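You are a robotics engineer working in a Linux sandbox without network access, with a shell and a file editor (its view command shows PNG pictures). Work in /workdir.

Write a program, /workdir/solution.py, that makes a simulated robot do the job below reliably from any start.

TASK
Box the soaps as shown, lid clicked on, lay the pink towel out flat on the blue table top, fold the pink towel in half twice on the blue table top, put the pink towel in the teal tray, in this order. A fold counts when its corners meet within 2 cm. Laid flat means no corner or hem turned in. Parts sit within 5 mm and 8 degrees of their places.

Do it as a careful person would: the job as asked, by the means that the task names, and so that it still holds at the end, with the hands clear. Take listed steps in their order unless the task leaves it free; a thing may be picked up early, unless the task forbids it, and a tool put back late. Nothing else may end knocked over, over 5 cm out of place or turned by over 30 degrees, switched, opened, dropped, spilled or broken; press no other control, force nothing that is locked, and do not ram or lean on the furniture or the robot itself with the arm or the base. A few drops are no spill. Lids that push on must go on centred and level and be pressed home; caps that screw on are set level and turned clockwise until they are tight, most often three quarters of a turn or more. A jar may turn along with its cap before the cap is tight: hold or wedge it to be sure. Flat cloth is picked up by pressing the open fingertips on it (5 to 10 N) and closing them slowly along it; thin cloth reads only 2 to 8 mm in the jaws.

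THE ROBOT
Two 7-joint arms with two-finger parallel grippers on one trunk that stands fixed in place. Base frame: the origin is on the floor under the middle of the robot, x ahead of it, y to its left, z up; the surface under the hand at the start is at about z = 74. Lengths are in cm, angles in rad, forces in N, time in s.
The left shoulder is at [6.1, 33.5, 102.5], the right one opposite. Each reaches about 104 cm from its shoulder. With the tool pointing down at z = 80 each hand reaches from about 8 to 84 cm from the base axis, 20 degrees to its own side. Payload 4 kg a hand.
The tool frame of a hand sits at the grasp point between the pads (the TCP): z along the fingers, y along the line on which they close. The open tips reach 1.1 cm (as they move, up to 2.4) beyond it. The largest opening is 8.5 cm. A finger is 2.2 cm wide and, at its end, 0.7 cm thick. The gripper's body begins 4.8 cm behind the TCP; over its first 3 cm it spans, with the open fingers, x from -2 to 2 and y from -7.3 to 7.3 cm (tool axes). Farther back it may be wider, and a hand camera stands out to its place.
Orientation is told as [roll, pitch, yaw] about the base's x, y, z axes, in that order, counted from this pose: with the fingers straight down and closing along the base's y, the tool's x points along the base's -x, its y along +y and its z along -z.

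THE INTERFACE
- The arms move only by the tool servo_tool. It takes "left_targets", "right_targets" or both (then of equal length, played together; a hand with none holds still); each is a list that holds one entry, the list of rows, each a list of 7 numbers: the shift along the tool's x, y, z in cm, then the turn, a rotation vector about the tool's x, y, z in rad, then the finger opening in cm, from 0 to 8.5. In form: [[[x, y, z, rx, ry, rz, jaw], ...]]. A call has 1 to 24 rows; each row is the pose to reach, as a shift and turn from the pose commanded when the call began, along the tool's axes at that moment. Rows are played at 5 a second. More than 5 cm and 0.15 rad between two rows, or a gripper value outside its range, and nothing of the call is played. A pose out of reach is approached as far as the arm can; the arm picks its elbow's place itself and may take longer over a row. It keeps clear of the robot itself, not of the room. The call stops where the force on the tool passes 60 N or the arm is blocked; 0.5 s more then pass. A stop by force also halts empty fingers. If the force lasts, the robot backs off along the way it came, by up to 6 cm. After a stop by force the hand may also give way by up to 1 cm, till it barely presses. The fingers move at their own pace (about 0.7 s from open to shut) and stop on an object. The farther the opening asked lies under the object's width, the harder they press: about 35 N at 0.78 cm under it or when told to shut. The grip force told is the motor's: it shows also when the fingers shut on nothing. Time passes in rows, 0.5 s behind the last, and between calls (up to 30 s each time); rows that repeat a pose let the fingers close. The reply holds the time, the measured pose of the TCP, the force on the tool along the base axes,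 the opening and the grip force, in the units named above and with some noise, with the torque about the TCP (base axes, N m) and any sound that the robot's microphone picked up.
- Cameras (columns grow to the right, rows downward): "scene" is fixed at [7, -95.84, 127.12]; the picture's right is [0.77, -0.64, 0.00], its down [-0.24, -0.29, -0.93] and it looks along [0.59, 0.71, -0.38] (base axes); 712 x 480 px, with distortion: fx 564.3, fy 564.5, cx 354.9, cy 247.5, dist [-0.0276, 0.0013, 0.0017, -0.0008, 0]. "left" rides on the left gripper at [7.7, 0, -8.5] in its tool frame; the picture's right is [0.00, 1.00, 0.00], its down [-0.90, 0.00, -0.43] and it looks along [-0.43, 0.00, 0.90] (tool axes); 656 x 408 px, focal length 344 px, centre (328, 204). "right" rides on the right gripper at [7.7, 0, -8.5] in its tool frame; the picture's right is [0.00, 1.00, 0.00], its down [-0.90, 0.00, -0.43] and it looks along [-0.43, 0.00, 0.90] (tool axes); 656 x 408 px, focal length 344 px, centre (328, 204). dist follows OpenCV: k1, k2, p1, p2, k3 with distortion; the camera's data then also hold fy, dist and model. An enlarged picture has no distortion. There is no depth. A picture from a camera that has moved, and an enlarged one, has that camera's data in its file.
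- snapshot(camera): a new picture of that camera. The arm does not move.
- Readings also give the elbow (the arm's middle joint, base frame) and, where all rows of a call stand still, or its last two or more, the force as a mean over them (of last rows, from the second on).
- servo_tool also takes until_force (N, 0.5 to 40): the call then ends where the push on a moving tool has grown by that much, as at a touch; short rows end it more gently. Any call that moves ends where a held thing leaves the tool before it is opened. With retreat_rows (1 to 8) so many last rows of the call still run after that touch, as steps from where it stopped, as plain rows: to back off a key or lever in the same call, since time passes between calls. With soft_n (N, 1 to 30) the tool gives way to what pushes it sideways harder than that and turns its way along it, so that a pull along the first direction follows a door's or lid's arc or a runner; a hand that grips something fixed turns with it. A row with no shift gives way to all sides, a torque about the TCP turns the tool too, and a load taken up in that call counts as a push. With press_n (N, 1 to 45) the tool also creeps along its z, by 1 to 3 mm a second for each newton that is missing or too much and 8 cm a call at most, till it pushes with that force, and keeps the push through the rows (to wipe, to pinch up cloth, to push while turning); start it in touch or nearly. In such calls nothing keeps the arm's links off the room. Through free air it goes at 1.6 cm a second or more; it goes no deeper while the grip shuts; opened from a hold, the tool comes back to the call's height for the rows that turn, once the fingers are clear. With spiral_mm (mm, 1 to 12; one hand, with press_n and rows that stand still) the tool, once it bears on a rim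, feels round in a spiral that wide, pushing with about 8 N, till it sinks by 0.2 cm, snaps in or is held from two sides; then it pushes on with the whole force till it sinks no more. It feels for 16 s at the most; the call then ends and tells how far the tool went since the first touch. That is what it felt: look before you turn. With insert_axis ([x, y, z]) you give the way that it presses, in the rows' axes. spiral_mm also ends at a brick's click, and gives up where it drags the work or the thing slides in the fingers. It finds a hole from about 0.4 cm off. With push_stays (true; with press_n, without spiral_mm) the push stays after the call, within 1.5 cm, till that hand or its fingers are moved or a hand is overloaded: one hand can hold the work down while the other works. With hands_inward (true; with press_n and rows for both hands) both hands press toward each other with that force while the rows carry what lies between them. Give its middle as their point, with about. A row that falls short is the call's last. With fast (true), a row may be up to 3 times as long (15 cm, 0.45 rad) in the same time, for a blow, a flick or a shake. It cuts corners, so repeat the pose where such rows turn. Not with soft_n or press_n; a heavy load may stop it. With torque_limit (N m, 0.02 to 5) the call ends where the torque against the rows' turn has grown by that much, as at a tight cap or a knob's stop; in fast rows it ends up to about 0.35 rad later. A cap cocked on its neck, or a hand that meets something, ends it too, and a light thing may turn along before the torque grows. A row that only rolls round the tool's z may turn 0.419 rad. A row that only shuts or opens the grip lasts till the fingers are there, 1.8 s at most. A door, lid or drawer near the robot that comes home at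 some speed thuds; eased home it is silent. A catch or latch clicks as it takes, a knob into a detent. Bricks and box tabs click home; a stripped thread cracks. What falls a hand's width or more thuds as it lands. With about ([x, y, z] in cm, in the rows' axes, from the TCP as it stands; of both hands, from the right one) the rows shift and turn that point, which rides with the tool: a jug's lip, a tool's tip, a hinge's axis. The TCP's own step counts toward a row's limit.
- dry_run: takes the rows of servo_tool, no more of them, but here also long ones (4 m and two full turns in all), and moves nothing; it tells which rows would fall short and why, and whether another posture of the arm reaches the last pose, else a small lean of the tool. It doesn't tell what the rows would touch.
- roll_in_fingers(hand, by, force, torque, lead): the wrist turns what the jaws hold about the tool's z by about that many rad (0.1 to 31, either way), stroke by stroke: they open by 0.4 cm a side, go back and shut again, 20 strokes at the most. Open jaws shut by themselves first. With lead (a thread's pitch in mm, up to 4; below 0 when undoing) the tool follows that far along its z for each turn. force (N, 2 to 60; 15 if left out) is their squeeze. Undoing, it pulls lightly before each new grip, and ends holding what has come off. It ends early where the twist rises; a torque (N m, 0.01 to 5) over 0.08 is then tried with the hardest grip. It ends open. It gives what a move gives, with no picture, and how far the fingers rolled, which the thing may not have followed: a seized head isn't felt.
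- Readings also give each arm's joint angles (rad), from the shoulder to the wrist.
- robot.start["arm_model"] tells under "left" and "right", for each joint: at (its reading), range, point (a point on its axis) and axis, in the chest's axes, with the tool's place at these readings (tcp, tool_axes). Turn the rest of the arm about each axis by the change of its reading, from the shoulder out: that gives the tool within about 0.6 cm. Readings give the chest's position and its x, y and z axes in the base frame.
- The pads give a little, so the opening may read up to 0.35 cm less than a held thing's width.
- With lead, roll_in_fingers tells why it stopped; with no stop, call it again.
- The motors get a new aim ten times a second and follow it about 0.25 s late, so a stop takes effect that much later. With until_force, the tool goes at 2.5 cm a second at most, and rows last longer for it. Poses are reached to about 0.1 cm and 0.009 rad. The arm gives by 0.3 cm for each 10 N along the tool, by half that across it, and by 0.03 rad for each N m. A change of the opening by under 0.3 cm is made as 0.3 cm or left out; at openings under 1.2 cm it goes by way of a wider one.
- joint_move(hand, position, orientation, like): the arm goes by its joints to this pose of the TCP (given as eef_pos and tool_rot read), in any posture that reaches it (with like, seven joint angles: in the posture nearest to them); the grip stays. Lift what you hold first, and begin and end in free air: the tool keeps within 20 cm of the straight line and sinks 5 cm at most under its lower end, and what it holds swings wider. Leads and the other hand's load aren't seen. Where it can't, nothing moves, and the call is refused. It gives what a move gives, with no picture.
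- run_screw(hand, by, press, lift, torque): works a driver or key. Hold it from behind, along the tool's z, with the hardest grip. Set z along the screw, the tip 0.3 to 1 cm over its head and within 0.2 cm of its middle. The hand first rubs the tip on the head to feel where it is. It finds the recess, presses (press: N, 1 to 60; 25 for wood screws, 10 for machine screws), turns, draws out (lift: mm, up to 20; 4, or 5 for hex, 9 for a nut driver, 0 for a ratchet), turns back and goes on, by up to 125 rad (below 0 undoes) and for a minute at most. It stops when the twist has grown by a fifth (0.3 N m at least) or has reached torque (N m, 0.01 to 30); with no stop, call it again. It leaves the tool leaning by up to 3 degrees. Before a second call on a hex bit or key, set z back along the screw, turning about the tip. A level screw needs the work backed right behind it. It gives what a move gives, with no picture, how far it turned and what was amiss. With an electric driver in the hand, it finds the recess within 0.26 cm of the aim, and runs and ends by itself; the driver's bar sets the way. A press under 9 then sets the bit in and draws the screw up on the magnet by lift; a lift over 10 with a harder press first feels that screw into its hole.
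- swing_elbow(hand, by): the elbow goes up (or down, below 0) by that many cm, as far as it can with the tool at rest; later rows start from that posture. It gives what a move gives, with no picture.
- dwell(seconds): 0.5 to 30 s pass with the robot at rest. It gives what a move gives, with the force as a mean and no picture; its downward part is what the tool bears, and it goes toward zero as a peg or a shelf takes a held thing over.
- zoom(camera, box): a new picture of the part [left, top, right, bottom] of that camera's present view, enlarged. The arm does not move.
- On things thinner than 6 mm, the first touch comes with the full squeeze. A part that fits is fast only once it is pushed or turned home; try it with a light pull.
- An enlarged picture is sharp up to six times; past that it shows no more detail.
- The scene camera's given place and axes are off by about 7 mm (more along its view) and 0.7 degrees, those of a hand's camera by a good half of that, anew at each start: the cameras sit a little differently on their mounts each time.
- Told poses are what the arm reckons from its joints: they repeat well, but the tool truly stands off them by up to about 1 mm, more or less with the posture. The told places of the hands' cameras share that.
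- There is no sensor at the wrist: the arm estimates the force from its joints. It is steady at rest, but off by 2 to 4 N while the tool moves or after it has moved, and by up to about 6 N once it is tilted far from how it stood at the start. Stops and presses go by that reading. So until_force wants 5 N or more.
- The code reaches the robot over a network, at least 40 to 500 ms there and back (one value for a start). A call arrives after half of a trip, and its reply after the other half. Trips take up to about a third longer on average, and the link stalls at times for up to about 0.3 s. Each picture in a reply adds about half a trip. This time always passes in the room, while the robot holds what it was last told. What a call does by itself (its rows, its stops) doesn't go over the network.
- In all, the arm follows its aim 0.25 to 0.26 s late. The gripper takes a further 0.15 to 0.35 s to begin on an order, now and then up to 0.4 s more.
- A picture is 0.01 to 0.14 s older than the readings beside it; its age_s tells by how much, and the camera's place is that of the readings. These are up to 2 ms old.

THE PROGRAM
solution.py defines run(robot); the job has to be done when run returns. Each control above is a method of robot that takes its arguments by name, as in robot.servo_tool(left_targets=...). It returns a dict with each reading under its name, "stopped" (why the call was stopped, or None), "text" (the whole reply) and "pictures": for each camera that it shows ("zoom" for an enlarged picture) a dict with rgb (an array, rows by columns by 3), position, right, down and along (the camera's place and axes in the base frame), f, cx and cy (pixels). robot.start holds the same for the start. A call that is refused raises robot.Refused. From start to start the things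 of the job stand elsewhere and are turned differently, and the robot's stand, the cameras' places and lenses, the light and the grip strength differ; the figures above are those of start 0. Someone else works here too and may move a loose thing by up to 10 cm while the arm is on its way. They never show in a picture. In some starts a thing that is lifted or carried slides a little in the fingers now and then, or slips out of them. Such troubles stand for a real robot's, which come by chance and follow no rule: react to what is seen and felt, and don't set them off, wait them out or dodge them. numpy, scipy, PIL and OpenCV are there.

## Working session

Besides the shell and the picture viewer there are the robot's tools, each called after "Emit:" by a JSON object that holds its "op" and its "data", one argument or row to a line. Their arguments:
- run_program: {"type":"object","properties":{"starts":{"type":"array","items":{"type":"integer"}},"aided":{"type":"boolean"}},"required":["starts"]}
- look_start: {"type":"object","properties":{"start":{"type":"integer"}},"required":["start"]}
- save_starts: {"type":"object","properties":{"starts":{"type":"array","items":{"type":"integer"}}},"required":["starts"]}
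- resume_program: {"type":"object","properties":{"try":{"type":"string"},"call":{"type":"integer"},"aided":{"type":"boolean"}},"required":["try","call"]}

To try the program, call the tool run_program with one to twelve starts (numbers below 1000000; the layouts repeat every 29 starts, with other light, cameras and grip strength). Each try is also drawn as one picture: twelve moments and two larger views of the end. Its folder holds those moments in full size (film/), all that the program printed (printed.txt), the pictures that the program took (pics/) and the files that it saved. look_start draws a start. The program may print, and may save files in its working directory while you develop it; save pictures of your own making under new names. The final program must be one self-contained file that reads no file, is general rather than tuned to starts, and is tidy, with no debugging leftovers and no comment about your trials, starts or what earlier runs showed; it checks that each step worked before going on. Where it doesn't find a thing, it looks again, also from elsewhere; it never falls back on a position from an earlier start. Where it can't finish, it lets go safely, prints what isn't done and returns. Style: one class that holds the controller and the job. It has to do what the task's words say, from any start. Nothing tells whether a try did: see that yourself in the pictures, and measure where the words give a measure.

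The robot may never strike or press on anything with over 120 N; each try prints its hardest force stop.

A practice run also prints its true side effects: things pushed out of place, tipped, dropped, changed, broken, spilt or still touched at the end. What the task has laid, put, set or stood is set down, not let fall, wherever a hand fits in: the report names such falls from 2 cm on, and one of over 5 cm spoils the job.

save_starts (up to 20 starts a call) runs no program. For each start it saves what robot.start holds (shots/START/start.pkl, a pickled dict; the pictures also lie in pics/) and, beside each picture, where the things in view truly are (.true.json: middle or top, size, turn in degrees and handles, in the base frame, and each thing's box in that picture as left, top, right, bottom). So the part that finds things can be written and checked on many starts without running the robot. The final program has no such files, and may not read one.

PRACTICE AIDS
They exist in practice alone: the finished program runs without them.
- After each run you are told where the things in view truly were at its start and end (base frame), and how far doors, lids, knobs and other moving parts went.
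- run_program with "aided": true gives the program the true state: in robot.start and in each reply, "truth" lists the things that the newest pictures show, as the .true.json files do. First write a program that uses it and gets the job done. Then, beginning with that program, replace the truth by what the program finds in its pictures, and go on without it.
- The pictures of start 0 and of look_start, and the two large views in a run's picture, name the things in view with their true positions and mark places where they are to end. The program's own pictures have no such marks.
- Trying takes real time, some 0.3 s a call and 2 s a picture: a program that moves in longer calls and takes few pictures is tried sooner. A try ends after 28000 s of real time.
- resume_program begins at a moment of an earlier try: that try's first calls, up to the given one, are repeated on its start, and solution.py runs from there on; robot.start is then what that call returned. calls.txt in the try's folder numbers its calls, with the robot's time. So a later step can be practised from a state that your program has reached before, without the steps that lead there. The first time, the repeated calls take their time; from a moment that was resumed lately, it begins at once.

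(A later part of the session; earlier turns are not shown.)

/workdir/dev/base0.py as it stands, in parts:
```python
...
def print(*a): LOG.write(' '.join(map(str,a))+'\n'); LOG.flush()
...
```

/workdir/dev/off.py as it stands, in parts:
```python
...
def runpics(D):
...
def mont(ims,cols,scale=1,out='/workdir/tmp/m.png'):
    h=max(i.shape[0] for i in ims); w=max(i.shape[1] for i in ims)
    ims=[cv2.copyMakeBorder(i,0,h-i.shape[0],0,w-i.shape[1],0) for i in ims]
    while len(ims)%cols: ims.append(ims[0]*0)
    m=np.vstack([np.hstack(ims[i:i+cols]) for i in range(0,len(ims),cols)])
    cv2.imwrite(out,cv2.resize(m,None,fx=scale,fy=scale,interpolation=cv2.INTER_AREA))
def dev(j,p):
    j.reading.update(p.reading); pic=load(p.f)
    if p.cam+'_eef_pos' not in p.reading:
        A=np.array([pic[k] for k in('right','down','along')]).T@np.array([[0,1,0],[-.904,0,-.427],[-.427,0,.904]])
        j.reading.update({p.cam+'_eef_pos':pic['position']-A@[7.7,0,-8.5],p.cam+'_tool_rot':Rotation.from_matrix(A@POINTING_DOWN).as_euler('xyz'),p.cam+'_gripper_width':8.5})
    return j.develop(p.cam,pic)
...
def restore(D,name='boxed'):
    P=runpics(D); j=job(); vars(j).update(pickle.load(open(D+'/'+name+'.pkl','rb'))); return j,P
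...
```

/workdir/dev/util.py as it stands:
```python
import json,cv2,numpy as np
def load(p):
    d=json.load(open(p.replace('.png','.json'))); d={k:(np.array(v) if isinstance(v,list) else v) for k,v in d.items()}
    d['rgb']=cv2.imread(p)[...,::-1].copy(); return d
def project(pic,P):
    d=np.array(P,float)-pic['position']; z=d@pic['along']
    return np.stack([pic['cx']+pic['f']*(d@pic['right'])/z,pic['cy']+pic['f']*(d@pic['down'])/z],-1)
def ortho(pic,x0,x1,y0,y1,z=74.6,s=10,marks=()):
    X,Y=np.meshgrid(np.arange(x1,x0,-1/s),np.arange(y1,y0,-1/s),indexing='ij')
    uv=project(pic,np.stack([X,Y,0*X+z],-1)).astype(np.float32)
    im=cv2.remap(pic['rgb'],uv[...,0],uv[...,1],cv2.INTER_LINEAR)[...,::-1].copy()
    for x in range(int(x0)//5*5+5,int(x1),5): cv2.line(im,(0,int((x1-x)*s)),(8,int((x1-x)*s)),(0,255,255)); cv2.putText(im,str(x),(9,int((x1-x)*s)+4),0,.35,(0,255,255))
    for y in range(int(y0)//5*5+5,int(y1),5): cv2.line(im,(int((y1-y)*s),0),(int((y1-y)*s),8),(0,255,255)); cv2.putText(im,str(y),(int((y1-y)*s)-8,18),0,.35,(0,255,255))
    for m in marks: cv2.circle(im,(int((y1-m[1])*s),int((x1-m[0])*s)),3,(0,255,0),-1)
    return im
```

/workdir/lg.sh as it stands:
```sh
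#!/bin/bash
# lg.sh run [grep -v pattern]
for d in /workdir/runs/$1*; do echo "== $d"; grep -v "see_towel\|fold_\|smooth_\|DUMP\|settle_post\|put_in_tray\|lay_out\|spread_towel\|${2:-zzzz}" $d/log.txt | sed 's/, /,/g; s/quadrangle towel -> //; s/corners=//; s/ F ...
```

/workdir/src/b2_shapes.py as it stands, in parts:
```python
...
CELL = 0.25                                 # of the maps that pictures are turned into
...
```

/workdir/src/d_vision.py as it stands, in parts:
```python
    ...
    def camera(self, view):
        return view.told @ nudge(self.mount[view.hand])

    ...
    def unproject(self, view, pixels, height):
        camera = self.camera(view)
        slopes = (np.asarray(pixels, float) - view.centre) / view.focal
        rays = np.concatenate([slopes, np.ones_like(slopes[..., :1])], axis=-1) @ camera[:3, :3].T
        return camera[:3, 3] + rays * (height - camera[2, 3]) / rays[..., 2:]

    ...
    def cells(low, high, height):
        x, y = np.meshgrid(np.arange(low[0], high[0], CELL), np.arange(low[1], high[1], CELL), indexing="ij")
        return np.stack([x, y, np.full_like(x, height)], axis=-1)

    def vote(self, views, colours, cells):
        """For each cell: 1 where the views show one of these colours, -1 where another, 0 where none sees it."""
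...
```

Emit:
{"op": "run_program", "data": {
  "starts": [8,9,10,11],
  "aided": true
}}

```text
start 8: the program ran to its end; ended at 516 s after 261 calls; force stops 0; side effects: none; picture: runs/033_start8/film.png
truly, at the start (base frame, cm): soap dish middle [64.7, 16.7, 75.1], turned -110.0 degrees; drain grid middle [47.4, 12.8, 75.4], turned -106.0 degrees; green soap middle [48.8, 39.4, 75.2], turned 11.0 degrees; green soap middle [45.4, 25.0, 75.2], turned 14.0 degrees; soap dish lid middle [79.1, 26.0, 75.4], turned 171.0 degrees; pink towel middle [65.5, -3.2, 76.0], its own corners [[74.9, -1.0, 74.3], [68.0, -12.8, 74.3], [67.7, -17.7, 74.7], [63.3, 8.5, 74.9]], 30% lying open; blue table top top [74.2, -8.0, 74.0], turned -90.0 degrees; towel tray top [58.3, -42.7, 74.4], turned -115.0 degrees
truly, at the end (base frame, cm): soap dish middle [56.2, 35.8, 75.1], turned 179.0 degrees; soap dish lid middle [56.2, 35.8, 76.6], turned 179.0 degrees; pink towel middle [43.4, -6.5, 75.2], its own corners [[36.2, -14.7, 75.3], [36.8, -14.1, 73.5], [36.8, -15.2, 74.0], [36.1, -16.0, 74.3]], 28% lying open; blue table top top [74.2, -8.0, 74.0], turned -90.0 degrees; towel tray top [58.3, -42.7, 74.4], turned -115.0 degrees; teal tray middle [58.3, -42.7, 75.7], turned -115.0 degrees; leaflet middle [88.7, -9.8, 87.3], turned -97.0 degrees
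el(P))
  File "solution.py", line 1358, in push_to_edge
    raise RuntimeError("the folded towel does not slide to the table's edge")
RuntimeError: the folded towel does not slide to the table's edge

start 9: the program ran to its end; ended at 503 s after 267 calls; force stops 0; side effects: none; picture: runs/033_start9/film.png
truly, at the start (base frame, cm): soap dish middle [39.7, 35.8, 75.1], turned 21.0 degrees; drain grid middle [44.3, 48.7, 75.4], turned 164.0 degrees; green soap middle [52.1, 15.9, 75.2], turned -117.0 degrees; green soap middle [37.4, 24.8, 75.2], turned -71.0 degrees; soap dish lid middle [58.7, 29.7, 75.4], turned 82.0 degrees; pink towel middle [44.4, -2.0, 76.0], its own corners [[54.1, -3.6, 74.3], [43.9, -11.8, 74.3], [41.9, -16.2, 74.5], [46.7, 8.7, 75.7]], 30% lying open; blue table top top [64.2, 2.0, 74.0], turned -90.0 degrees; towel tray top [53.7, -32.5, 74.4], turned -73.0 degrees
truly, at the end (base frame, cm): soap dish middle [46.3, 37.5, 75.1], turned 0.0 degrees; soap dish lid middle [46.3, 37.5, 76.6], turned 0.0 degrees; pink towel middle [53.8, -34.6, 76.3], its own corners [[43.3, -30.7, 74.7], [48.1, -30.8, 74.7], [47.3, -37.0, 75.9], [44.9, -29.0, 74.7]], 25% lying open; blue table top top [64.2, 2.0, 74.0], turned -90.0 degrees; towel tray top [53.7, -32.5, 74.4], turned -73.0 degrees; teal tray middle [53.7, -32.5, 75.7], turned -73.0 degrees
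maxgap 8.35 rel [[0.0,0.0],[4.8,-0.1],[4.0,-6.3],[1.6,1.7]]

start 10: the program ran to its end; ended at 453 s after 232 calls; force stops 0; side effects: none; picture: runs/033_start10/film.png
truly, at the start (base frame, cm): soap dish middle [49.9, 9.6, 75.1], turned 175.0 degrees; drain grid middle [43.2, 29.6, 75.4], turned 52.0 degrees; green soap middle [38.1, 41.1, 75.2], turned -5.0 degrees; green soap middle [34.0, 12.2, 75.2], turned -77.0 degrees; soap dish lid middle [68.5, 29.1, 75.4], turned -77.0 degrees; pink towel middle [54.6, -10.9, 76.0], its own corners [[64.3, -8.4, 74.3], [58.9, -20.2, 74.3], [60.9, -23.4, 75.3], [47.5, 0.6, 75.6]], 31% lying open; blue table top top [64.2, -8.0, 74.0], turned -90.0 degrees; towel tray top [50.7, -44.8, 74.4], turned -93.0 degrees; leaflet middle [80.3, -9.8, 87.3], turned -90.0 degrees; teal tray middle [50.7, -44.8, 75.7], turned -93.0 degrees
truly, at the end (base frame, cm): soap dish middle [46.3, 35.8, 75.1], turned 179.0 degrees; soap dish lid middle [46.3, 35.8, 76.6], turned 0.0 degrees; pink towel middle [33.4, -4.9, 75.2], its own corners [[26.6, -13.7, 75.8], [26.3, -11.3, 73.2], [25.7, -12.1, 73.7], [25.7, -14.6, 74.1]], 27% lying open; blue table top top [64.2, -8.0, 74.0], turned -90.0 degrees; towel tray top [50.7, -44.8, 74.4], turned -93.0 degrees; teal tray middle [50.7, -44.8, 75.7], turned -93.0 degrees; leaflet middle [80.3, -9.8, 87.3], turned -90.0 degrees
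el(P))
  File "solution.py", line 1358, in push_to_edge
    raise RuntimeError("the folded towel does not slide to the table's edge")
RuntimeError: the folded towel does not slide to the table's edge

start 11: the program ran to its end; ended at 627 s after 275 calls; force stops 0; side effects: wash towel on the floor; picture: runs/033_start11/film.png
truly, at the start (base frame, cm): soap dish middle [60.9, 15.8, 75.1], turned -97.0 degrees; drain grid middle [46.0, 26.1, 75.4], turned 18.0 degrees; green soap middle [45.5, 39.0, 75.2], turned 147.0 degrees; green soap middle [43.2, -2.3, 75.2], turned 178.0 degrees; soap dish lid middle [74.9, 26.3, 75.4], turned -100.0 degrees; pink towel middle [54.2, -11.9, 76.1], its own corners [[63.7, -10.1, 75.6], [55.9, -21.5, 74.3], [53.7, -26.7, 76.0], [53.6, 0.3, 75.0]], 29% lying open; blue table top top [69.2, -8.0, 74.0], turned -90.0 degrees; towel tray top [60.9, -46.4, 74.4], turned -91.0 degrees
truly, at the end (base frame, cm): soap dish middle [51.2, 35.7, 75.1], turned 0.0 degrees; soap dish lid middle [51.2, 35.7, 76.6], turned -180.0 degrees; pink towel middle [29.8, -13.0, 1.7], its own corners [[32.2, -25.3, 0.3], [40.9, -9.3, 0.5], [39.5, -10.3, 0.8], [14.4, -20.9, 1.7]], 33% lying open; blue table top top [69.2, -8.0, 74.0], turned -90.0 degrees; towel tray top [60.9, -46.4, 74.4], turned -91.0 degrees; teal tray middle [60.9, -46.4, 75.7], turned -91.0 degrees
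447, in g
    try: r = f(*a, **k)
             ~^^^^^^^^^
  File "solution.py", line 1032, in see_towel
    raise RuntimeError("the towel is not to be seen")
RuntimeError: the towel is not to be seen
```

```bash
cd /workdir; W=210 ./lg.sh 033_start8 "install\|make_room\|   tray"; W=170 ./lg.sh 033_start11 "install\|make_room\|   tray" | tail -32
```

```text
== /workdir/runs/033_start8
 #63 116s look_round  -> None 
 #90 163s slide lid(74.14,29.03,74.00 y171.2 t0 m1.00 v1.00) -> None 
   ! #107 {'the left tool went since the first touch': '[-0.72,0.43,-0.53]'}
   ! #108 {'heard': 'snap'}
      TRUE [[74.9,-1.0,74.3],[68.0,-12.8,74.3],[67.7,-17.7,74.7],[63.3,8.5,74.9]] top 80.3 open 0.3
 #116 220s {[[61.5,8.2],[55.6,-8.8],[67.7,-18.1],[73.6,4.5]] gaps=[0.0,0.7,0.0,0.8] stray=4.24 bends=[0.7,0.5,1.6,0.6] sides=[18.0,15.2,23.3,12.7]} 
  #133 246s park_box  -> None 
      TRUE [[74.9,-1.0,74.3],[68.0,-12.8,74.3],[67.7,-17.7,74.7],[63.3,8.5,74.9]] top 80.3 open 0.3
 #139 254s {[[62.5,8.6],[55.8,-8.7],[67.2,-18.1],[75.0,-0.8]] gaps=[0.0,1.0,0.0,0.0] stray=3.14 bends=[1.6,0.4,1.5,0.8] sides=[18.6,14.8,19.0,15.6]} 
 #145 272s pinch  -> [] l [62.3,7.2,77.5,4.0] w0.36 r [67.0,-15.4,77.6,2.5] w0.36
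      TRUE [[44.3,23.3,74.3],[44.1,-14.3,74.8],[71.4,-14.3,74.3],[73.2,22.7,74.3]] top 75.7 open 0.98
 #166 311s {[[44.1,23.3],[44.0,-14.7],[71.5,-14.5],[73.4,22.6]] gaps=[0.4,0.1,0.1,0.3] stray=1.65 bends=[1.4,1.5,1.3,1.4] sides=[37.9,27.5,37.1,29.3]} 
      TRUE [[44.3,23.3,74.3],[43.9,-14.1,74.7],[72.8,-14.2,74.3],[73.7,23.6,74.3]] top 75.1 open 0.99
 #177 335s {[[44.3,23.1],[43.6,-14.6],[72.9,-14.7],[74.0,23.7]] gaps=[0.2,0.5,0.4,0.5] stray=1.18 bends=[1.4,1.3,1.4,1.4] sides=[37.8,29.3,38.4,29.7]} 
   ! #179 {'right hand out of reach,approached as far a': 'row 13 (row 13: joint 4 at its end (1 is at the shoulder); short by 0.9 cm and 0.035 rad)'}
 #183 355s pinch  -> [] l [71.9,22.1,77.6,4.7] w0.29 r [71.2,-13.1,77.6,1.6] w0.32
   peek over TRUE [[44.2,23.6,74.2],[43.3,-13.6,74.7],[44.7,-15.7,75.6],[45.3,22.5,76.0]] top 76.1 open 0.52
      TRUE [[44.5,23.6,74.3],[43.4,-13.5,74.4],[43.5,-14.9,75.0],[44.0,22.5,75.3]] top 75.9 open 0.53
#190 371s {[[44.1,23.5],[43.4,-15.1],[57.8,-15.0],[59.0,23.5]] gaps=[0.7,0.1,0.6,0.7] stray=0.94 bends=[1.2,1.5,1.2,1.3] sides=[38.7,14.4,38.6,14.8]} 
HALF left [-0.5,-1.1] right [0.1,-1.4]
      TRUE [[44.4,23.8,74.3],[43.4,-13.5,74.4],[43.5,-14.9,75.0],[44.0,22.6,75.4]] top 75.7 open 0.53
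#205 398s {[[44.1,23.7],[43.4,-15.1],[57.4,-15.0],[59.2,23.5]] gaps=[0.6,0.3,0.5,0.8] stray=0.94 bends=[1.3,1.4,1.3,1.3] sides=[38.9,14.1,38.5,15.1]} 
STROKED 2 moved [[-0.1,0.2],[0.0,0.0],[0.0,0.0],[0.0,0.1]] left [-0.4,-1.2] right [0.1,-1.4]
 #210 413s pinch  -> [] l [51.5,21.5,78.0,3.1] w0.40 r [46.0,-38.0,99.0,3.1] w8.51
   peek over TRUE [[44.3,-13.6,79.4],[43.2,-14.0,74.4],[43.2,-15.2,75.0],[43.2,-15.8,77.0]] top 79.4 open 0.26
      TRUE [[42.9,-14.6,76.0],[43.2,-13.9,74.3],[43.2,-15.1,74.7],[42.6,-15.9,75.2]] top 77.7 open 0.27
#217 426s {[[43.3,4.0],[42.6,-16.0],[57.3,-16.9],[58.9,2.4]] gaps=[0.4,0.2,0.3,0.5] stray=0.96 bends=[1.4,1.3,1.4,1.4] sides=[20.1,14.7,19.4,15.6]} 
QUARTER maxgap 2.09 rel [[-0.3,-0.7],[0.0,0.0],[0.0,-1.2],[-0.6,-2.0]] [[-0.3,-0.7],[0.0,0.0],[0.0,-1.2],[-0.6,-2.0]]
      TRUE [[43.0,-14.2,76.0],[43.3,-13.5,74.3],[43.3,-14.6,74.7],[42.7,-15.4,75.2]] top 77.6 open 0.27
#229 447s {[[43.4,4.2],[42.8,-15.8],[57.7,-16.2],[58.8,3.1]] gaps=[0.3,0.2,0.5,0.4] stray=0.89 bends=[1.4,1.4,1.2,1.5] sides=[20.0,14.9,19.3,15.5]} 
STROKED [0.3,0.7] moved [[0.1,0.4],[0.1,0.4],[0.1,0.5],[0.1,0.5]] maxgap 1.99 rel [[-0.3,-0.7],[0.0,0.0],[0.0,-1.1],[-0.6,-1.9]]
      TRUE [[43.0,-14.2,76.0],[43.3,-13.5,74.3],[43.3,-14.6,74.7],[42.7,-15.4,75.2]] top 77.6 open 0.27
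#236 454s {[[43.6,4.2],[42.7,-15.8],[57.8,-16.0],[59.0,3.1]] gaps=[0.3,0.3,0.4,0.5] stray=0.91 bends=[1.4,1.4,1.2,1.4] sides=[20.1,15.1,19.1,15.4]} 
      TRUE [[36.3,-14.8,75.4],[36.9,-14.1,73.6],[36.9,-15.3,74.1],[36.2,-16.0,74.4]] top 77.6 open 0.27
#243 473s {[[35.9,4.0],[36.1,-16.3],[51.1,-16.2],[51.7,2.8]] gaps=[0.6,0.4,0.4,0.5] stray=0.85 bends=[1.3,1.2,1.2,1.3] sides=[20.3,14.9,19.0,15.8]} 
      TRUE [[36.3,-14.7,75.3],[36.9,-14.1,73.6],[36.8,-15.2,74.0],[36.2,-16.0,74.3]] top 77.6 open 0.27
#250 489s {[[36.3,4.0],[35.9,-16.3],[51.2,-16.2],[51.8,2.7]] gaps=[0.3,0.3,0.3,0.4] stray=0.79 bends=[1.4,1.3,1.3,1.5] sides=[20.3,15.3,18.9,15.5]} 
      TRUE [[36.3,-14.7,75.3],[36.9,-14.1,73.6],[36.8,-15.2,74.0],[36.2,-16.0,74.3]] top 77.6 open 0.27
#257 505s {[[36.2,4.0],[35.9,-16.5],[51.2,-16.3],[51.8,2.8]] gaps=[0.4,0.4,0.4,0.4] stray=0.78 bends=[1.4,1.3,1.2,1.5] sides=[20.5,15.3,19.1,15.7]} 
Traceback (most recent call last):
  File "solution.py",line 1485,in run
    STAGES(j,P,stage)
    ~~~~~~^^^^^^^^^^^
  File "solution.py",line 1515,in STAGES
    c=j.push_to_edge(); dump(j,P,'edge'); log('EDGE',j.table.near,rel(P))
  File "solution.py",line 1358,in push_to_edge
    raise RuntimeError("the folded towel does not slide to the table's edge")
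RuntimeError: the folded towel does not slide to the table's edge

END 21:57:41 515.80 742.04
 #220 496s pinch  -> [] l [45.8,19.3,77.9,3.2] w0.28 r [45.9,-38.1,98.9,3.1] w8.53
   peek over TRUE [[37.0,-3.5,74.4],[41.8,-16.5,74.3],[42.0,-17.6,74.9],[42.3,-18.5,77.0]] top 78.8 open 0.29
      TRUE [[37.0,-3.4,74.3],[41.8,-16.5,74.3],[42.0,-17.6,74.7],[42.2,-18.7,75.1]] top 79.0 open 0.3
#227 512s {[[40.0,4.1],[42.0,-18.8],[56.0,-15.2],[54.5,2.3]] gaps=[0.6,0.4,0.4,0.4] stray=3.53 bends=[1.2,1.4,1.3,1.3] sides=[23.0,14.5,17.6,14.6]} 
QUARTER maxgap 16.16 rel [[0.0,0.0],[4.8,-13.1],[5.0,-14.2],[5.2,-15.3]] [[-4.8,13.1],[0.0,0.0],[0.2,-1.1],[0.4,-2.2]]
      TRUE [[42.2,-17.1,74.3],[51.8,-27.0,74.3],[52.5,-28.0,74.7],[52.9,-28.8,75.2]] top 78.3 open 0.29
#240 543s {[[41.6,-9.4],[52.6,-28.8],[63.8,-19.7],[55.4,-4.8]] gaps=[0.5,0.3,0.5,0.4] stray=3.41 bends=[1.2,1.3,1.2,1.2] sides=[22.3,14.4,17.1,14.6]} 
STROKED [4.8,-13.1] moved [[5.2,-13.7],[10.0,-10.5],[10.5,-10.4],[10.7,-10.1]] maxgap 15.85 rel [[0.0,0.0],[9.6,-9.9],[10.3,-10.9],[10.7,-11.7]]
      TRUE [[42.2,-17.1,74.3],[51.8,-27.0,74.3],[52.5,-28.0,74.7],[52.9,-28.8,75.2]] top 78.3 open 0.29
#245 552s {[[41.8,-9.6],[52.8,-29.0],[64.3,-20.0],[55.7,-4.7]] gaps=[0.5,0.4,0.3,0.4] stray=3.27 bends=[1.1,1.4,1.2,1.3] sides=[22.3,14.6,17.6,14.7]} 
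   ! #246 {'left hand out of reach,approached as far as': 'row 10 (row 10: joint 4 at its end (1 is at the shoulder); short by 0.8 cm and 0.017 rad)'}
      TRUE [[29.8,-17.7,69.3],[36.8,-27.1,74.3],[37.5,-28.0,74.7],[37.8,-28.7,75.2]] top 78.2 open 0.27
#253 575s {[[27.8,-14.1],[37.7,-28.9],[48.7,-19.1],[40.4,-4.7]] gaps=[1.2,0.2,0.5,0.4] stray=2.59 bends=[0.7,1.5,1.2,1.1] sides=[17.8,14.7,16.7,15.7]} 
      TRUE [[31.0,-18.1,66.9],[35.5,-27.0,74.3],[36.3,-28.0,74.7],[36.3,-28.6,75.2]] top 78.4 open 0.25
#260 593s {[[27.9,-13.6],[36.2,-28.8],[47.2,-19.1],[37.8,-4.5]] gaps=[0.0,0.3,0.5,0.4] stray=2.16 bends=[0.6,1.4,1.3,1.0] sides=[17.2,14.6,17.4,13.5]} 
Traceback (most recent call last):
  File "solution.py",line 1485,in run
    STAGES(j,P,stage)
    ~~~~~~^^^^^^^^^^^
  File "solution.py",line 1515,in STAGES
    c=j.push_to_edge(); dump(j,P,'edge'); log('EDGE',j.table.near,rel(P))
  File "solution.py",line 1347,in push_to_edge
  File "solution.py",line 1498,in g
    r=f(*a); log('     ',tray(P)); return r
  File "solution.py",line 1447,in g
    try: r = f(*a,**k)
             ~^^^^^^^^^
RuntimeError: the towel is not to be seen

END 21:59:43 626.30 864.39
```

```bash
cd /workdir; for s in 9 10; do grep "HALF\|STROKED\|QUARTER\|EDGE\|width\|peek\|pinch\|!" runs/033_start$s/log.txt | sed 's/, /,/g; s/ F\[[^]]*\]//g' | cut -c1-190; echo; done
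```

```text
   ! #79 {'heard': 'snap'}
 #116 199s pinch  -> [] l [45.6,7.7,77.9,3.9] w0.43 r [41.4,-13.5,77.8,2.4] w0.52
 #146 256s pinch  -> [] l [45.0,26.5,78.0,4.4] w0.35 r [35.6,-5.4,77.8,4.6] w0.29
 #181 331s pinch  -> [] l [60.6,23.5,77.6,4.7] w0.29 r [60.3,-11.2,77.6,1.5] w0.41
   peek over TRUE [[34.1,24.8,75.6],[33.1,-13.5,75.9],[32.5,-12.1,74.2],[33.2,25.1,74.3]] top 76.7 open 0.52
HALF left [-0.3,-0.6] right [-0.6,-0.7]
STROKED 3 moved [[-0.2,-0.2],[0.7,-0.3],[0.8,-0.2],[-0.3,-0.3]] left [-0.4,-0.7] right [-0.5,-0.6]
 #208 390s pinch  -> [] l [39.9,22.9,78.0,3.2] w0.52 r [45.9,-38.0,98.9,3.1] w8.53
   peek over TRUE [[32.9,-13.8,77.9],[32.7,-12.7,75.1],[33.2,-12.1,74.3],[33.2,-12.5,77.1]] top 79.9 open 0.25
QUARTER maxgap 2.77 rel [[-0.6,-2.7],[-0.6,-0.5],[0.0,0.0],[-0.3,-0.5]] [[-0.3,-0.5],[0.0,0.0],[-0.6,-0.5],[-0.6,-2.7]]
STROKED [0.0,-0.8] moved [[0.1,-0.7],[0.1,-0.7],[0.2,-0.8],[0.2,-0.7]] maxgap 2.75 rel [[-0.5,-2.7],[-0.5,-0.6],[0.0,0.0],[-0.3,-0.5]]
EDGE 29.25 maxgap 3.24 rel [[-1.8,-2.7],[-1.3,-0.5],[0.0,0.0],[-2.4,-0.5]]
   peek at TRUE [[25.7,-15.1,72.3],[26.2,-13.0,71.8],[27.6,-12.4,70.9],[25.2,-12.8,73.4]] top 79.1 open 0.28
   peek shut TRUE [[26.4,-14.4,73.1],[27.2,-12.4,72.5],[28.9,-12.3,71.7],[26.5,-12.2,74.4]] top 78.9 open 0.25
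width 2.09
   peek hang TRUE [[34.1,-14.5,88.4],[35.9,-12.5,87.5],[37.2,-12.3,86.9],[34.1,-12.4,89.7]] top 93.1 open 0.15
   peek touch TRUE [[45.7,-35.1,83.5],[47.7,-37.4,81.4],[47.9,-38.7,80.5],[47.8,-34.9,84.1]] top 87.1 open 0.16
   peek laid TRUE [[44.0,-29.7,74.7],[47.8,-30.3,74.7],[47.2,-36.2,75.8],[46.3,-29.6,75.0]] top 79.4 open 0.22
   peek open TRUE [[43.6,-30.8,74.7],[48.2,-30.9,74.7],[47.3,-37.0,75.9],[46.1,-29.9,74.7]] top 78.7 open 0.24

   ! #80 {'heard': 'snap'}
 #117 210s pinch  -> [] l [48.2,-1.4,77.9,4.2] w0.36 r [59.8,-22.2,77.5,2.3] w0.43
 #156 291s pinch  -> [] l [61.1,22.5,77.5,4.7] w0.29 r [60.8,-12.4,77.6,1.5] w0.31
   peek over TRUE [[33.3,24.2,74.3],[32.5,-13.0,74.9],[33.8,-13.7,76.0],[34.2,23.2,76.9]] top 76.9 open 0.52
HALF left [-0.7,-0.8] right [-0.4,-1.0]
STROKED 4 moved [[-0.1,-0.1],[0.5,0.0],[0.5,0.0],[-0.1,-0.1]] left [-0.7,-0.8] right [-0.4,-1.0]
 #183 350s pinch  -> [] l [40.1,22.0,78.1,3.1] w0.43 r [46.1,-37.9,99.0,3.1] w8.52
   peek over TRUE [[37.0,-12.6,79.9],[32.7,-13.2,74.4],[32.4,-14.0,75.1],[33.2,-15.7,77.8]] top 79.9 open 0.25
QUARTER maxgap 3.30 rel [[1.2,-1.9],[0.0,0.0],[-0.4,-0.9],[-0.1,-3.3]] [[1.2,-1.9],[0.0,0.0],[-0.4,-0.9],[-0.1,-3.3]]
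STROKED [-1.2,1.9] moved [[-1.6,1.5],[-1.3,1.9],[-1.3,1.9],[-1.4,1.9]] maxgap 3.31 rel [[0.9,-2.3],[0.0,0.0],[-0.4,-0.9],[-0.2,-3.3]]
    c=j.push_to_edge(); dump(j,P,'edge'); log('EDGE',j.table.near,rel(P))
```

```bash
cd /workdir
sed -n '/def hem_bite/,/def put_in_tray/p' runs/031_start5/solution.py | grep -v '"""'; grep -h "maxgap" runs/0{28,29,30}*/log.txt runs/031_start[56]/log.txt | cut -c1-150 | grep -v TRUE; grep -h -A3 "fold_forward" runs/0{29,30}*/log.txt runs/031_start[56]/log.txt | grep TRUE; grep -h " pinch" runs/0{29,30}*/log.txt runs/031_start[56]/log.txt | cut -c1-110
```

```text
    def hem_bite(self, point, inward, yaw, jaw, depth, lean=0.0):
        anchor = point + depth * inward
        return Record(open=anchor - inward * jaw / 2, shut=anchor - inward * (0.3 + 2.2 * lean), lean=inward * lean,
                      yaw=nearest(bearing(inward) + PI / 2, yaw, PI), inward=inward)

    def fold_over(self, bites, goals, rise, landing, stroke):
        angles = np.linspace(0, PI, 7)[1:]
        arcs = {hand: [dict(at=[*bite.shut + (goals[hand] - bite.shut) * (1 - math.cos(angle)) / 2,
                                landing + rise * math.sin(angle)], lean=UPRIGHT) for angle in angles]
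                for hand, bite in bites.items()}
        V['peek']('pinched')
        if self.lead(arcs, pace=2):
            V['peek']('over')
            self.move({hand: [dict(jaw=3.5)] for hand in bites}, rows=4)
            V['peek']('open')
            self.move({hand: [dict(by=[0, 0, stroke]), dict(by=[*7 * bite.inward, 0])] for hand, bite in bites.items()}, pace=1.5)
        self.release(bites)

    def fold_forward(self, corners):
        along = unit(corners[1] - corners[0])
        bites, goals = {}, {}
        for hand, far, near in zip(HANDS, corners[[3, 2]], corners[:2]):
            inward = unit(near - far)
            aside = 1.5 * SIDE[hand] * leftward(inward)
            bites[hand] = self.hem_bite(far + aside, inward, -SIDE[hand] * PI / 2, 5.5, 4.5)
            goals[hand] = near + aside - 4.5 * inward + V['shear'] * along
        if self.pinch(bites, 5.5, 8, TABLE + 4):
            self.fold_over(bites, goals, 9, TABLE + 3.6, 0.6)
        self.stand_by("right")

    def fold_sideways(self, corners):
        start, end = corners[[0, 3]].mean(axis=0), corners[1:3].mean(axis=0)
        inward = unit(end - start)
        bites = {"left": self.hem_bite(start, inward, PI, 6, 4.5, 0.05)}
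        if self.pinch(bites, 6, 8, TABLE + 4.6):
            self.fold_over(bites, {"left": end - V['short'] * inward}, 12, TABLE + 4.6, 0.8)

    def put_in_tray(self, corners):
maxgap 1.62 rel [[0.7,0.0],[0.0,0.0],[-0.1,-1.0],[0.1,-1.5]]
maxgap 1.43 rel [[0.4,0.3],[0.0,0.0],[-0.4,-0.3],[0.1,-1.1]]
maxgap 3.23 rel [[1.4,1.7],[0.0,0.0],[-0.8,0.6],[0.2,-1.3]]
maxgap 1.40 rel [[-0.7,0.8],[0.0,0.0],[-0.8,-0.6],[-0.7,-0.6]]
maxgap 2.11 rel [[-0.7,0.5],[0.0,0.0],[-2.1,0.2],[-1.7,-0.6]]
      TRUE [[33.0,21.9,74.3],[33.9,-15.8,74.5],[33.5,-16.2,75.1],[32.1,20.3,75.7]] top 76.3 open 0.52
      TRUE [[33.2,22.9,74.3],[33.6,-14.7,74.6],[32.8,-14.1,74.9],[32.7,22.5,75.2]] top 75.5 open 0.5
      TRUE [[43.4,22.0,74.3],[47.6,-15.4,74.4],[46.8,-16.0,75.0],[43.0,20.6,75.7]] top 75.9 open 0.51
      TRUE [[37.0,17.6,74.3],[39.0,-19.3,74.5],[36.8,-18.9,75.3],[35.2,15.1,75.8]] top 76.3 open 0.5
 #21 397s pinch  -> True l [57.4,21.2,77.7,4.8] w0.44 F[-2.1,-0.6,-0.4] r [58.6,-13.7,77.6,1.6] w0.44 F[0.8,0.
 #34 434s pinch  -> True l [39.6,18.0,78.1,3.2] w0.76 F[-4.1,2.0,-1.2] r [45.9,-38.0,99.0,3.1] w8.52 F[1.5,2.4
 #21 459s pinch  -> True l [58.2,20.9,77.7,4.7] w0.28 F[-2.7,0.1,1.2] r [57.9,-13.9,77.6,1.5] w0.44 F[1.8,1.9,
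 #34 495s pinch  -> True l [40.1,18.8,78.0,3.1] w1.24 F[-1.9,1.2,1.7] r [45.9,-38.0,99.1,3.1] w8.52 F[1.6,0.2,
 #178 373s pinch  -> False l [54.0,5.7,86.5,4.2] w4.03 F[-1.0,0.8,-0.1] r [60.3,-18.4,89.8,2.4] w4.00 F[3.7,-0
 #188 402s pinch  -> True l [54.7,5.4,77.4,4.1] w0.25 F[0.3,-0.5,-3.0] r [61.6,-17.2,77.9,2.4] w0.65 F[0.8,-2.
 #228 493s pinch  -> True l [68.5,22.9,77.4,4.8] w0.43 F[-1.0,1.6,-1.1] r [71.0,-12.2,77.3,1.6] w0.40 F[2.6,-0
   peek pinched TRUE [[43.2,22.5,74.3],[45.9,-15.0,74.7],[71.2,-13.1,75.0],[68.4,24.0,75.0]] top 76.7 open 0.9
 #246 532s pinch  -> True l [50.6,18.8,78.0,3.2] w0.72 F[-0.3,-0.5,-1.4] r [46.1,-38.0,99.0,3.1] w8.50 F[3.0,-
   peek pinched TRUE [[44.9,22.1,74.7],[47.5,-15.0,74.4],[46.7,-15.6,75.0],[43.3,19.7,78.6]] top 79.1 open 0.4
 #262 570s pinch  -> True l [46.0,38.0,99.0,3.1] w8.53 F[-1.4,-0.8,0.1] r [53.8,-12.2,78.3,3.2] w0.83 F[1.9,-1
   peek pinched TRUE [[46.9,-14.1,78.0],[48.6,-14.9,75.5],[48.5,-15.5,76.0],[48.2,-15.6,76.5]] top 80.2 open 0
 #129 238s pinch  -> True l [54.1,4.1,77.6,4.3] w0.24 F[0.8,0.5,-0.3] r [60.1,-19.4,77.9,2.4] w0.36 F[-0.5,-0.
 #170 324s pinch  -> True l [63.6,17.6,77.8,4.8] w0.40 F[1.2,0.8,-0.1] r [64.6,-16.8,77.9,1.6] w0.43 F[-2.1,-0
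   peek pinched TRUE [[38.4,18.1,74.3],[39.8,-19.5,74.8],[64.7,-18.1,75.9],[63.7,18.6,75.4]] top 77.1 open 0.9
 #188 359s pinch  -> True l [42.9,12.9,78.1,3.2] w0.65 F[-0.8,0.6,0.8] r [45.9,-38.0,99.0,3.1] w8.52 F[-1.1,-0
   peek pinched TRUE [[39.3,15.7,76.9],[39.1,-19.3,74.5],[36.8,-18.9,75.3],[36.0,14.2,78.3]] top 79.3 open 0.4
 #204 390s pinch  -> True l [46.1,38.0,99.1,3.1] w8.52 F[-0.4,1.1,0.1] r [44.3,-16.4,78.8,3.1] w0.53 F[-1.2,-1
   peek pinched TRUE [[38.5,-16.5,78.9],[39.3,-18.3,74.5],[37.1,-18.2,75.0],[38.4,-18.6,76.9]] top 78.9 open 0
```

```bash
cd /workdir; cat > dev/pk.py <<'EOF'
exec(open('/workdir/dev/off.py').read())
# pk.py run first last x0 y0 x1 y1 : scene peeks (cropped)
D=glob.glob('/workdir/runs/%s'%sys.argv[1])[0]; a,b=int(sys.argv[2]),int(sys.argv[3]); box=[int(v) for v in sys.argv[4:8]] or [0,100,560,480]
P=[p for p in runpics(D) if p.cam==os.environ.get('CAM','scene')]; P=P[a:b or None]
mont([cv2.imread(p.f)[box[1]:box[3],box[0]:box[2]] for p in P],int(os.environ.get('C',3)),float(os.environ.get('S',1)))
EOF
python3 dev/pk.py 033_start9 -6 0 0 130 480 480
```

```text
(no output)
```

View /workdir/tmp/m.png

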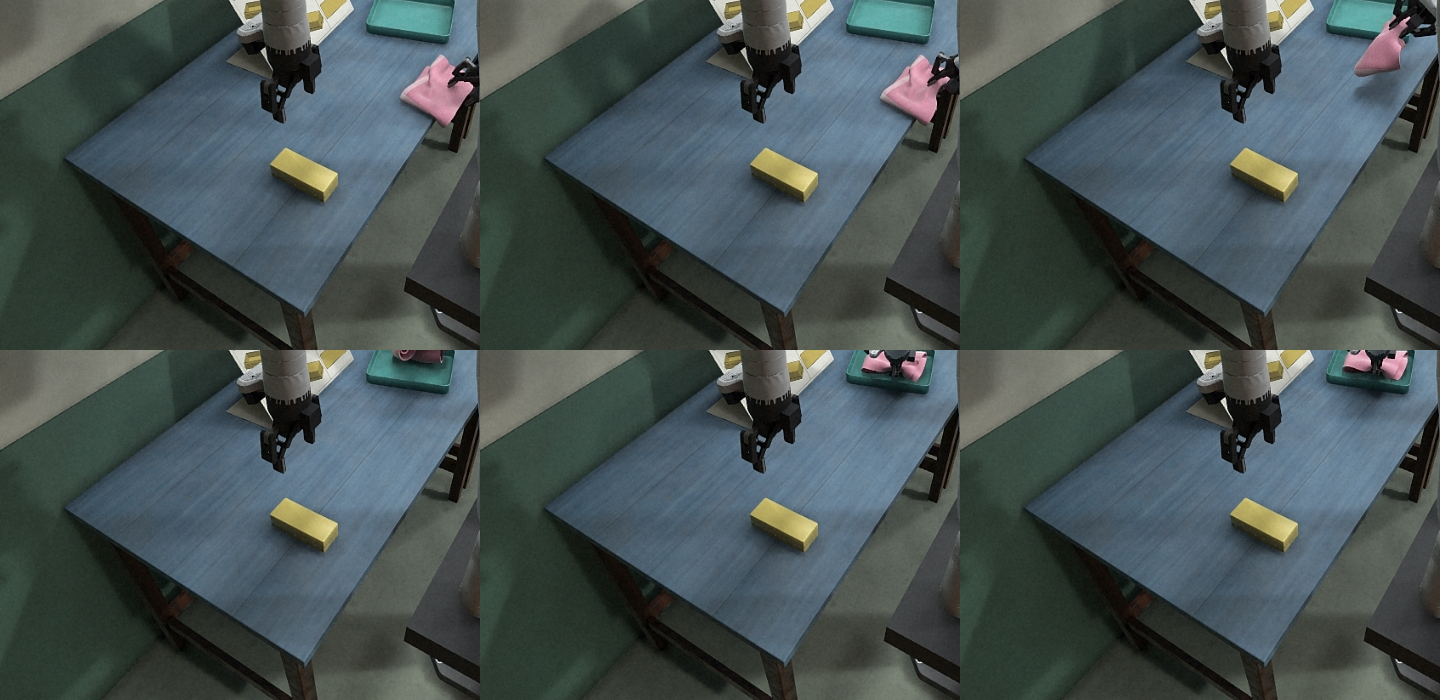

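```bash
cd /workdir; python3 - <<'EOF'
exec(open('/workdir/dev/off.py').read())
D='/workdir/runs/033_start9'; P=[p for p in runpics(D) if p.cam!='scene']
ims=[cv2.imread(p.f) for p in (P[-8],P[-3],P[-2],P[-1])]; print([(p.n,p.cam) for p in P[-9:]])
F=sorted(glob.glob(D+'/film/*')); print(F[-3:]); ims+=[cv2.imread(f) for f in F[-2:]]
mont(ims,3,0.9)
EOF
```

```text
[(217, 'left'), (219, 'left'), (227, 'left'), (229, 'right'), (232, 'left'), (239, 'left'), (246, 'left'), (257, 'right'), (267, 'right')]
['/workdir/runs/033_start9/film/09_418s.png', '/workdir/runs/033_start9/film/10_492s.png', '/workdir/runs/033_start9/film/11_503s.png']
```

View /workdir/tmp/m.png

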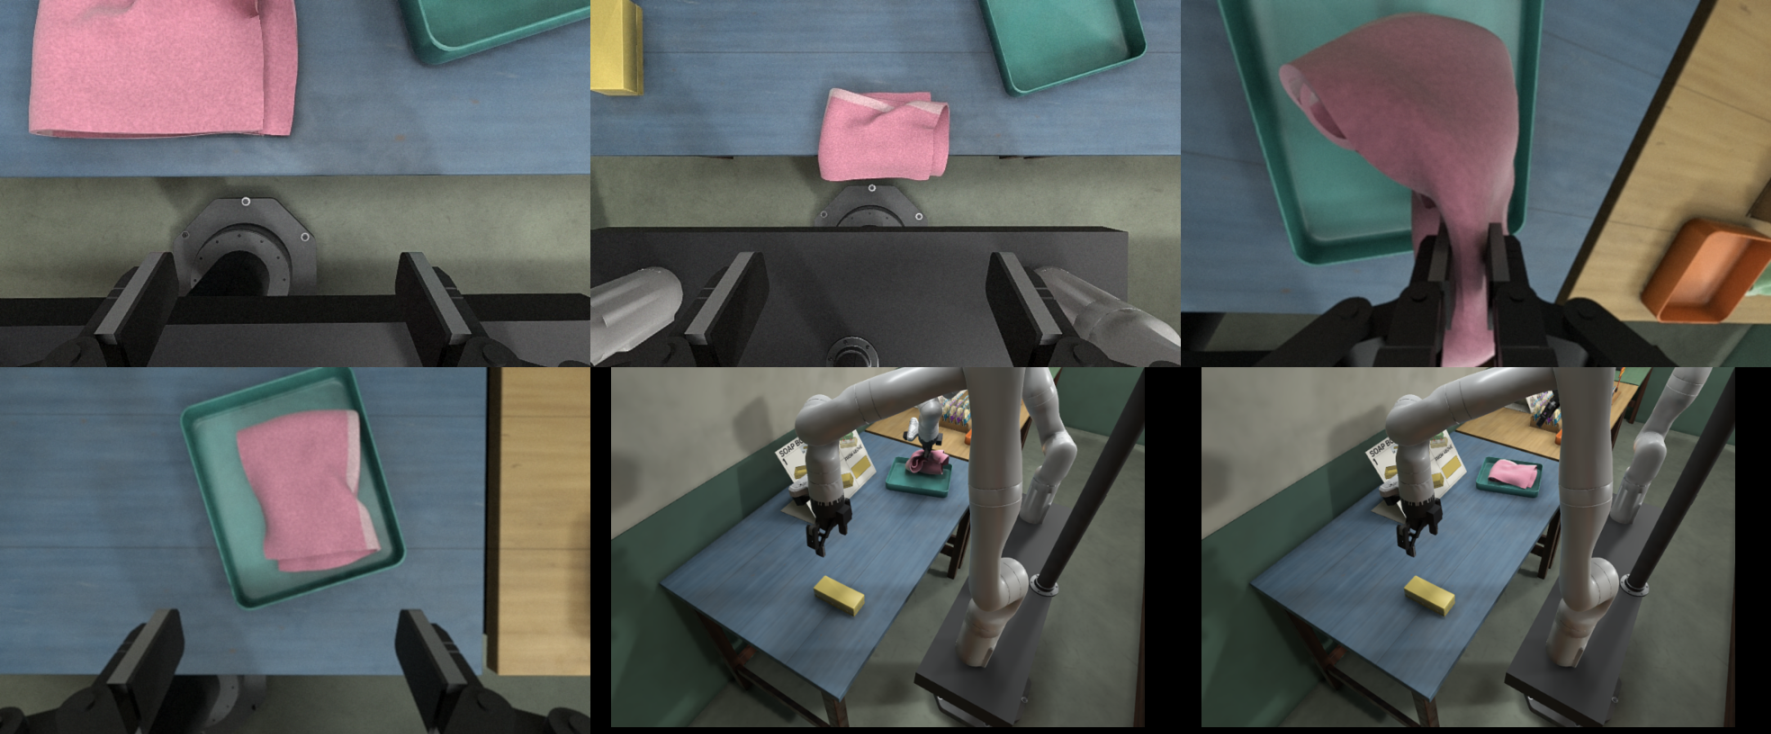

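```bash
cd /workdir; python3 - <<'EOF'
exec(open('/workdir/dev/off.py').read())
for s in (8,9,10):
    D='/workdir/runs/033_start%d'%s; j,P=restore(D); print('near',j.table, [t for t in P[3].truth if 'table' in t['name']][:1] if s==8 else '')
    for p in [p for p in P if p.cam=='left' and p.n>200 and p.reading['left_eef_pos'][2]>109][::3]:
        v=dev(j,p); cells=j.cells((j.table.near-4,12),(j.table.near+4,22),74); b=j.vote([v],['blue'],cells).mean(1)
        print('  cam x %.1f edge %.2f'%(j.camera(v)[0,3], j.table.near-4+CELL*(1-b).sum()/2-CELL/2))
        if p.n==246: print('pole',j.unproject(v,np.array([[291,398.],[291,256.]]),74))
j,P=restore('/workdir/runs/033_start9'); p=[p for p in P if p.n==246][0]; v=dev(j,p); print('pole,bench',j.unproject(v,np.array([[291,398.],[291,256.]]),74))
EOF
grep -h "sides" runs/033_start10/log.txt | tail -4 | cut -c1-150
```

```text
near namespace(near=np.float64(39.25), left=np.float64(52.0), right=np.float64(-68.5)) [{'name': 'blue table top', 'top': [74.2, -8.0, 74.0], 'size': [118.0, 68.0], 'yaw': -90.0}]
  cam x 41.5 edge 39.13
  cam x 41.0 edge 39.12
  cam x 33.8 edge 38.88
near namespace(near=np.float64(29.25), left=np.float64(66.25), right=np.float64(-67.0)) 
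  cam x 30.8 edge 30.02
  cam x 30.4 edge 29.12
near namespace(near=np.float64(29.25), left=np.float64(52.0), right=np.float64(-68.25)) 
  cam x 30.0 edge 29.12
  cam x 24.2 edge 28.89
pole,bench [[-5.15329484e+00  1.62593203e-02  7.40000000e+01]
 [ 1.65332519e+01 -2.86514497e-02  7.40000000e+01]]
#207 392s quadrangle towel -> {corners=[[32.6, 5.7], [31.1, -14.5], [46.1, -15.1], [47.8, 3.3]] gaps=[0.4, 0.2, 0.3, 0.5] stray=0.77 bends=[1.4, 1.3, 
#214 409s quadrangle towel -> {corners=[[26.8, 5.6], [25.4, -14.8], [40.6, -15.2], [42.2, 3.3]] gaps=[0.5, 0.6, 0.4, 0.4] stray=0.98 bends=[1.3, 1.2, 
#221 425s quadrangle towel -> {corners=[[27.1, 5.7], [25.2, -14.9], [40.6, -15.2], [42.4, 3.2]] gaps=[0.4, 0.6, 0.3, 0.5] stray=0.94 bends=[1.4, 1.2, 
#228 441s quadrangle towel -> {corners=[[26.9, 5.8], [25.2, -14.8], [40.6, -15.4], [42.3, 3.4]] gaps=[0.5, 0.5, 0.4, 0.6] stray=0.70 bends=[1.4, 1.2, 
```

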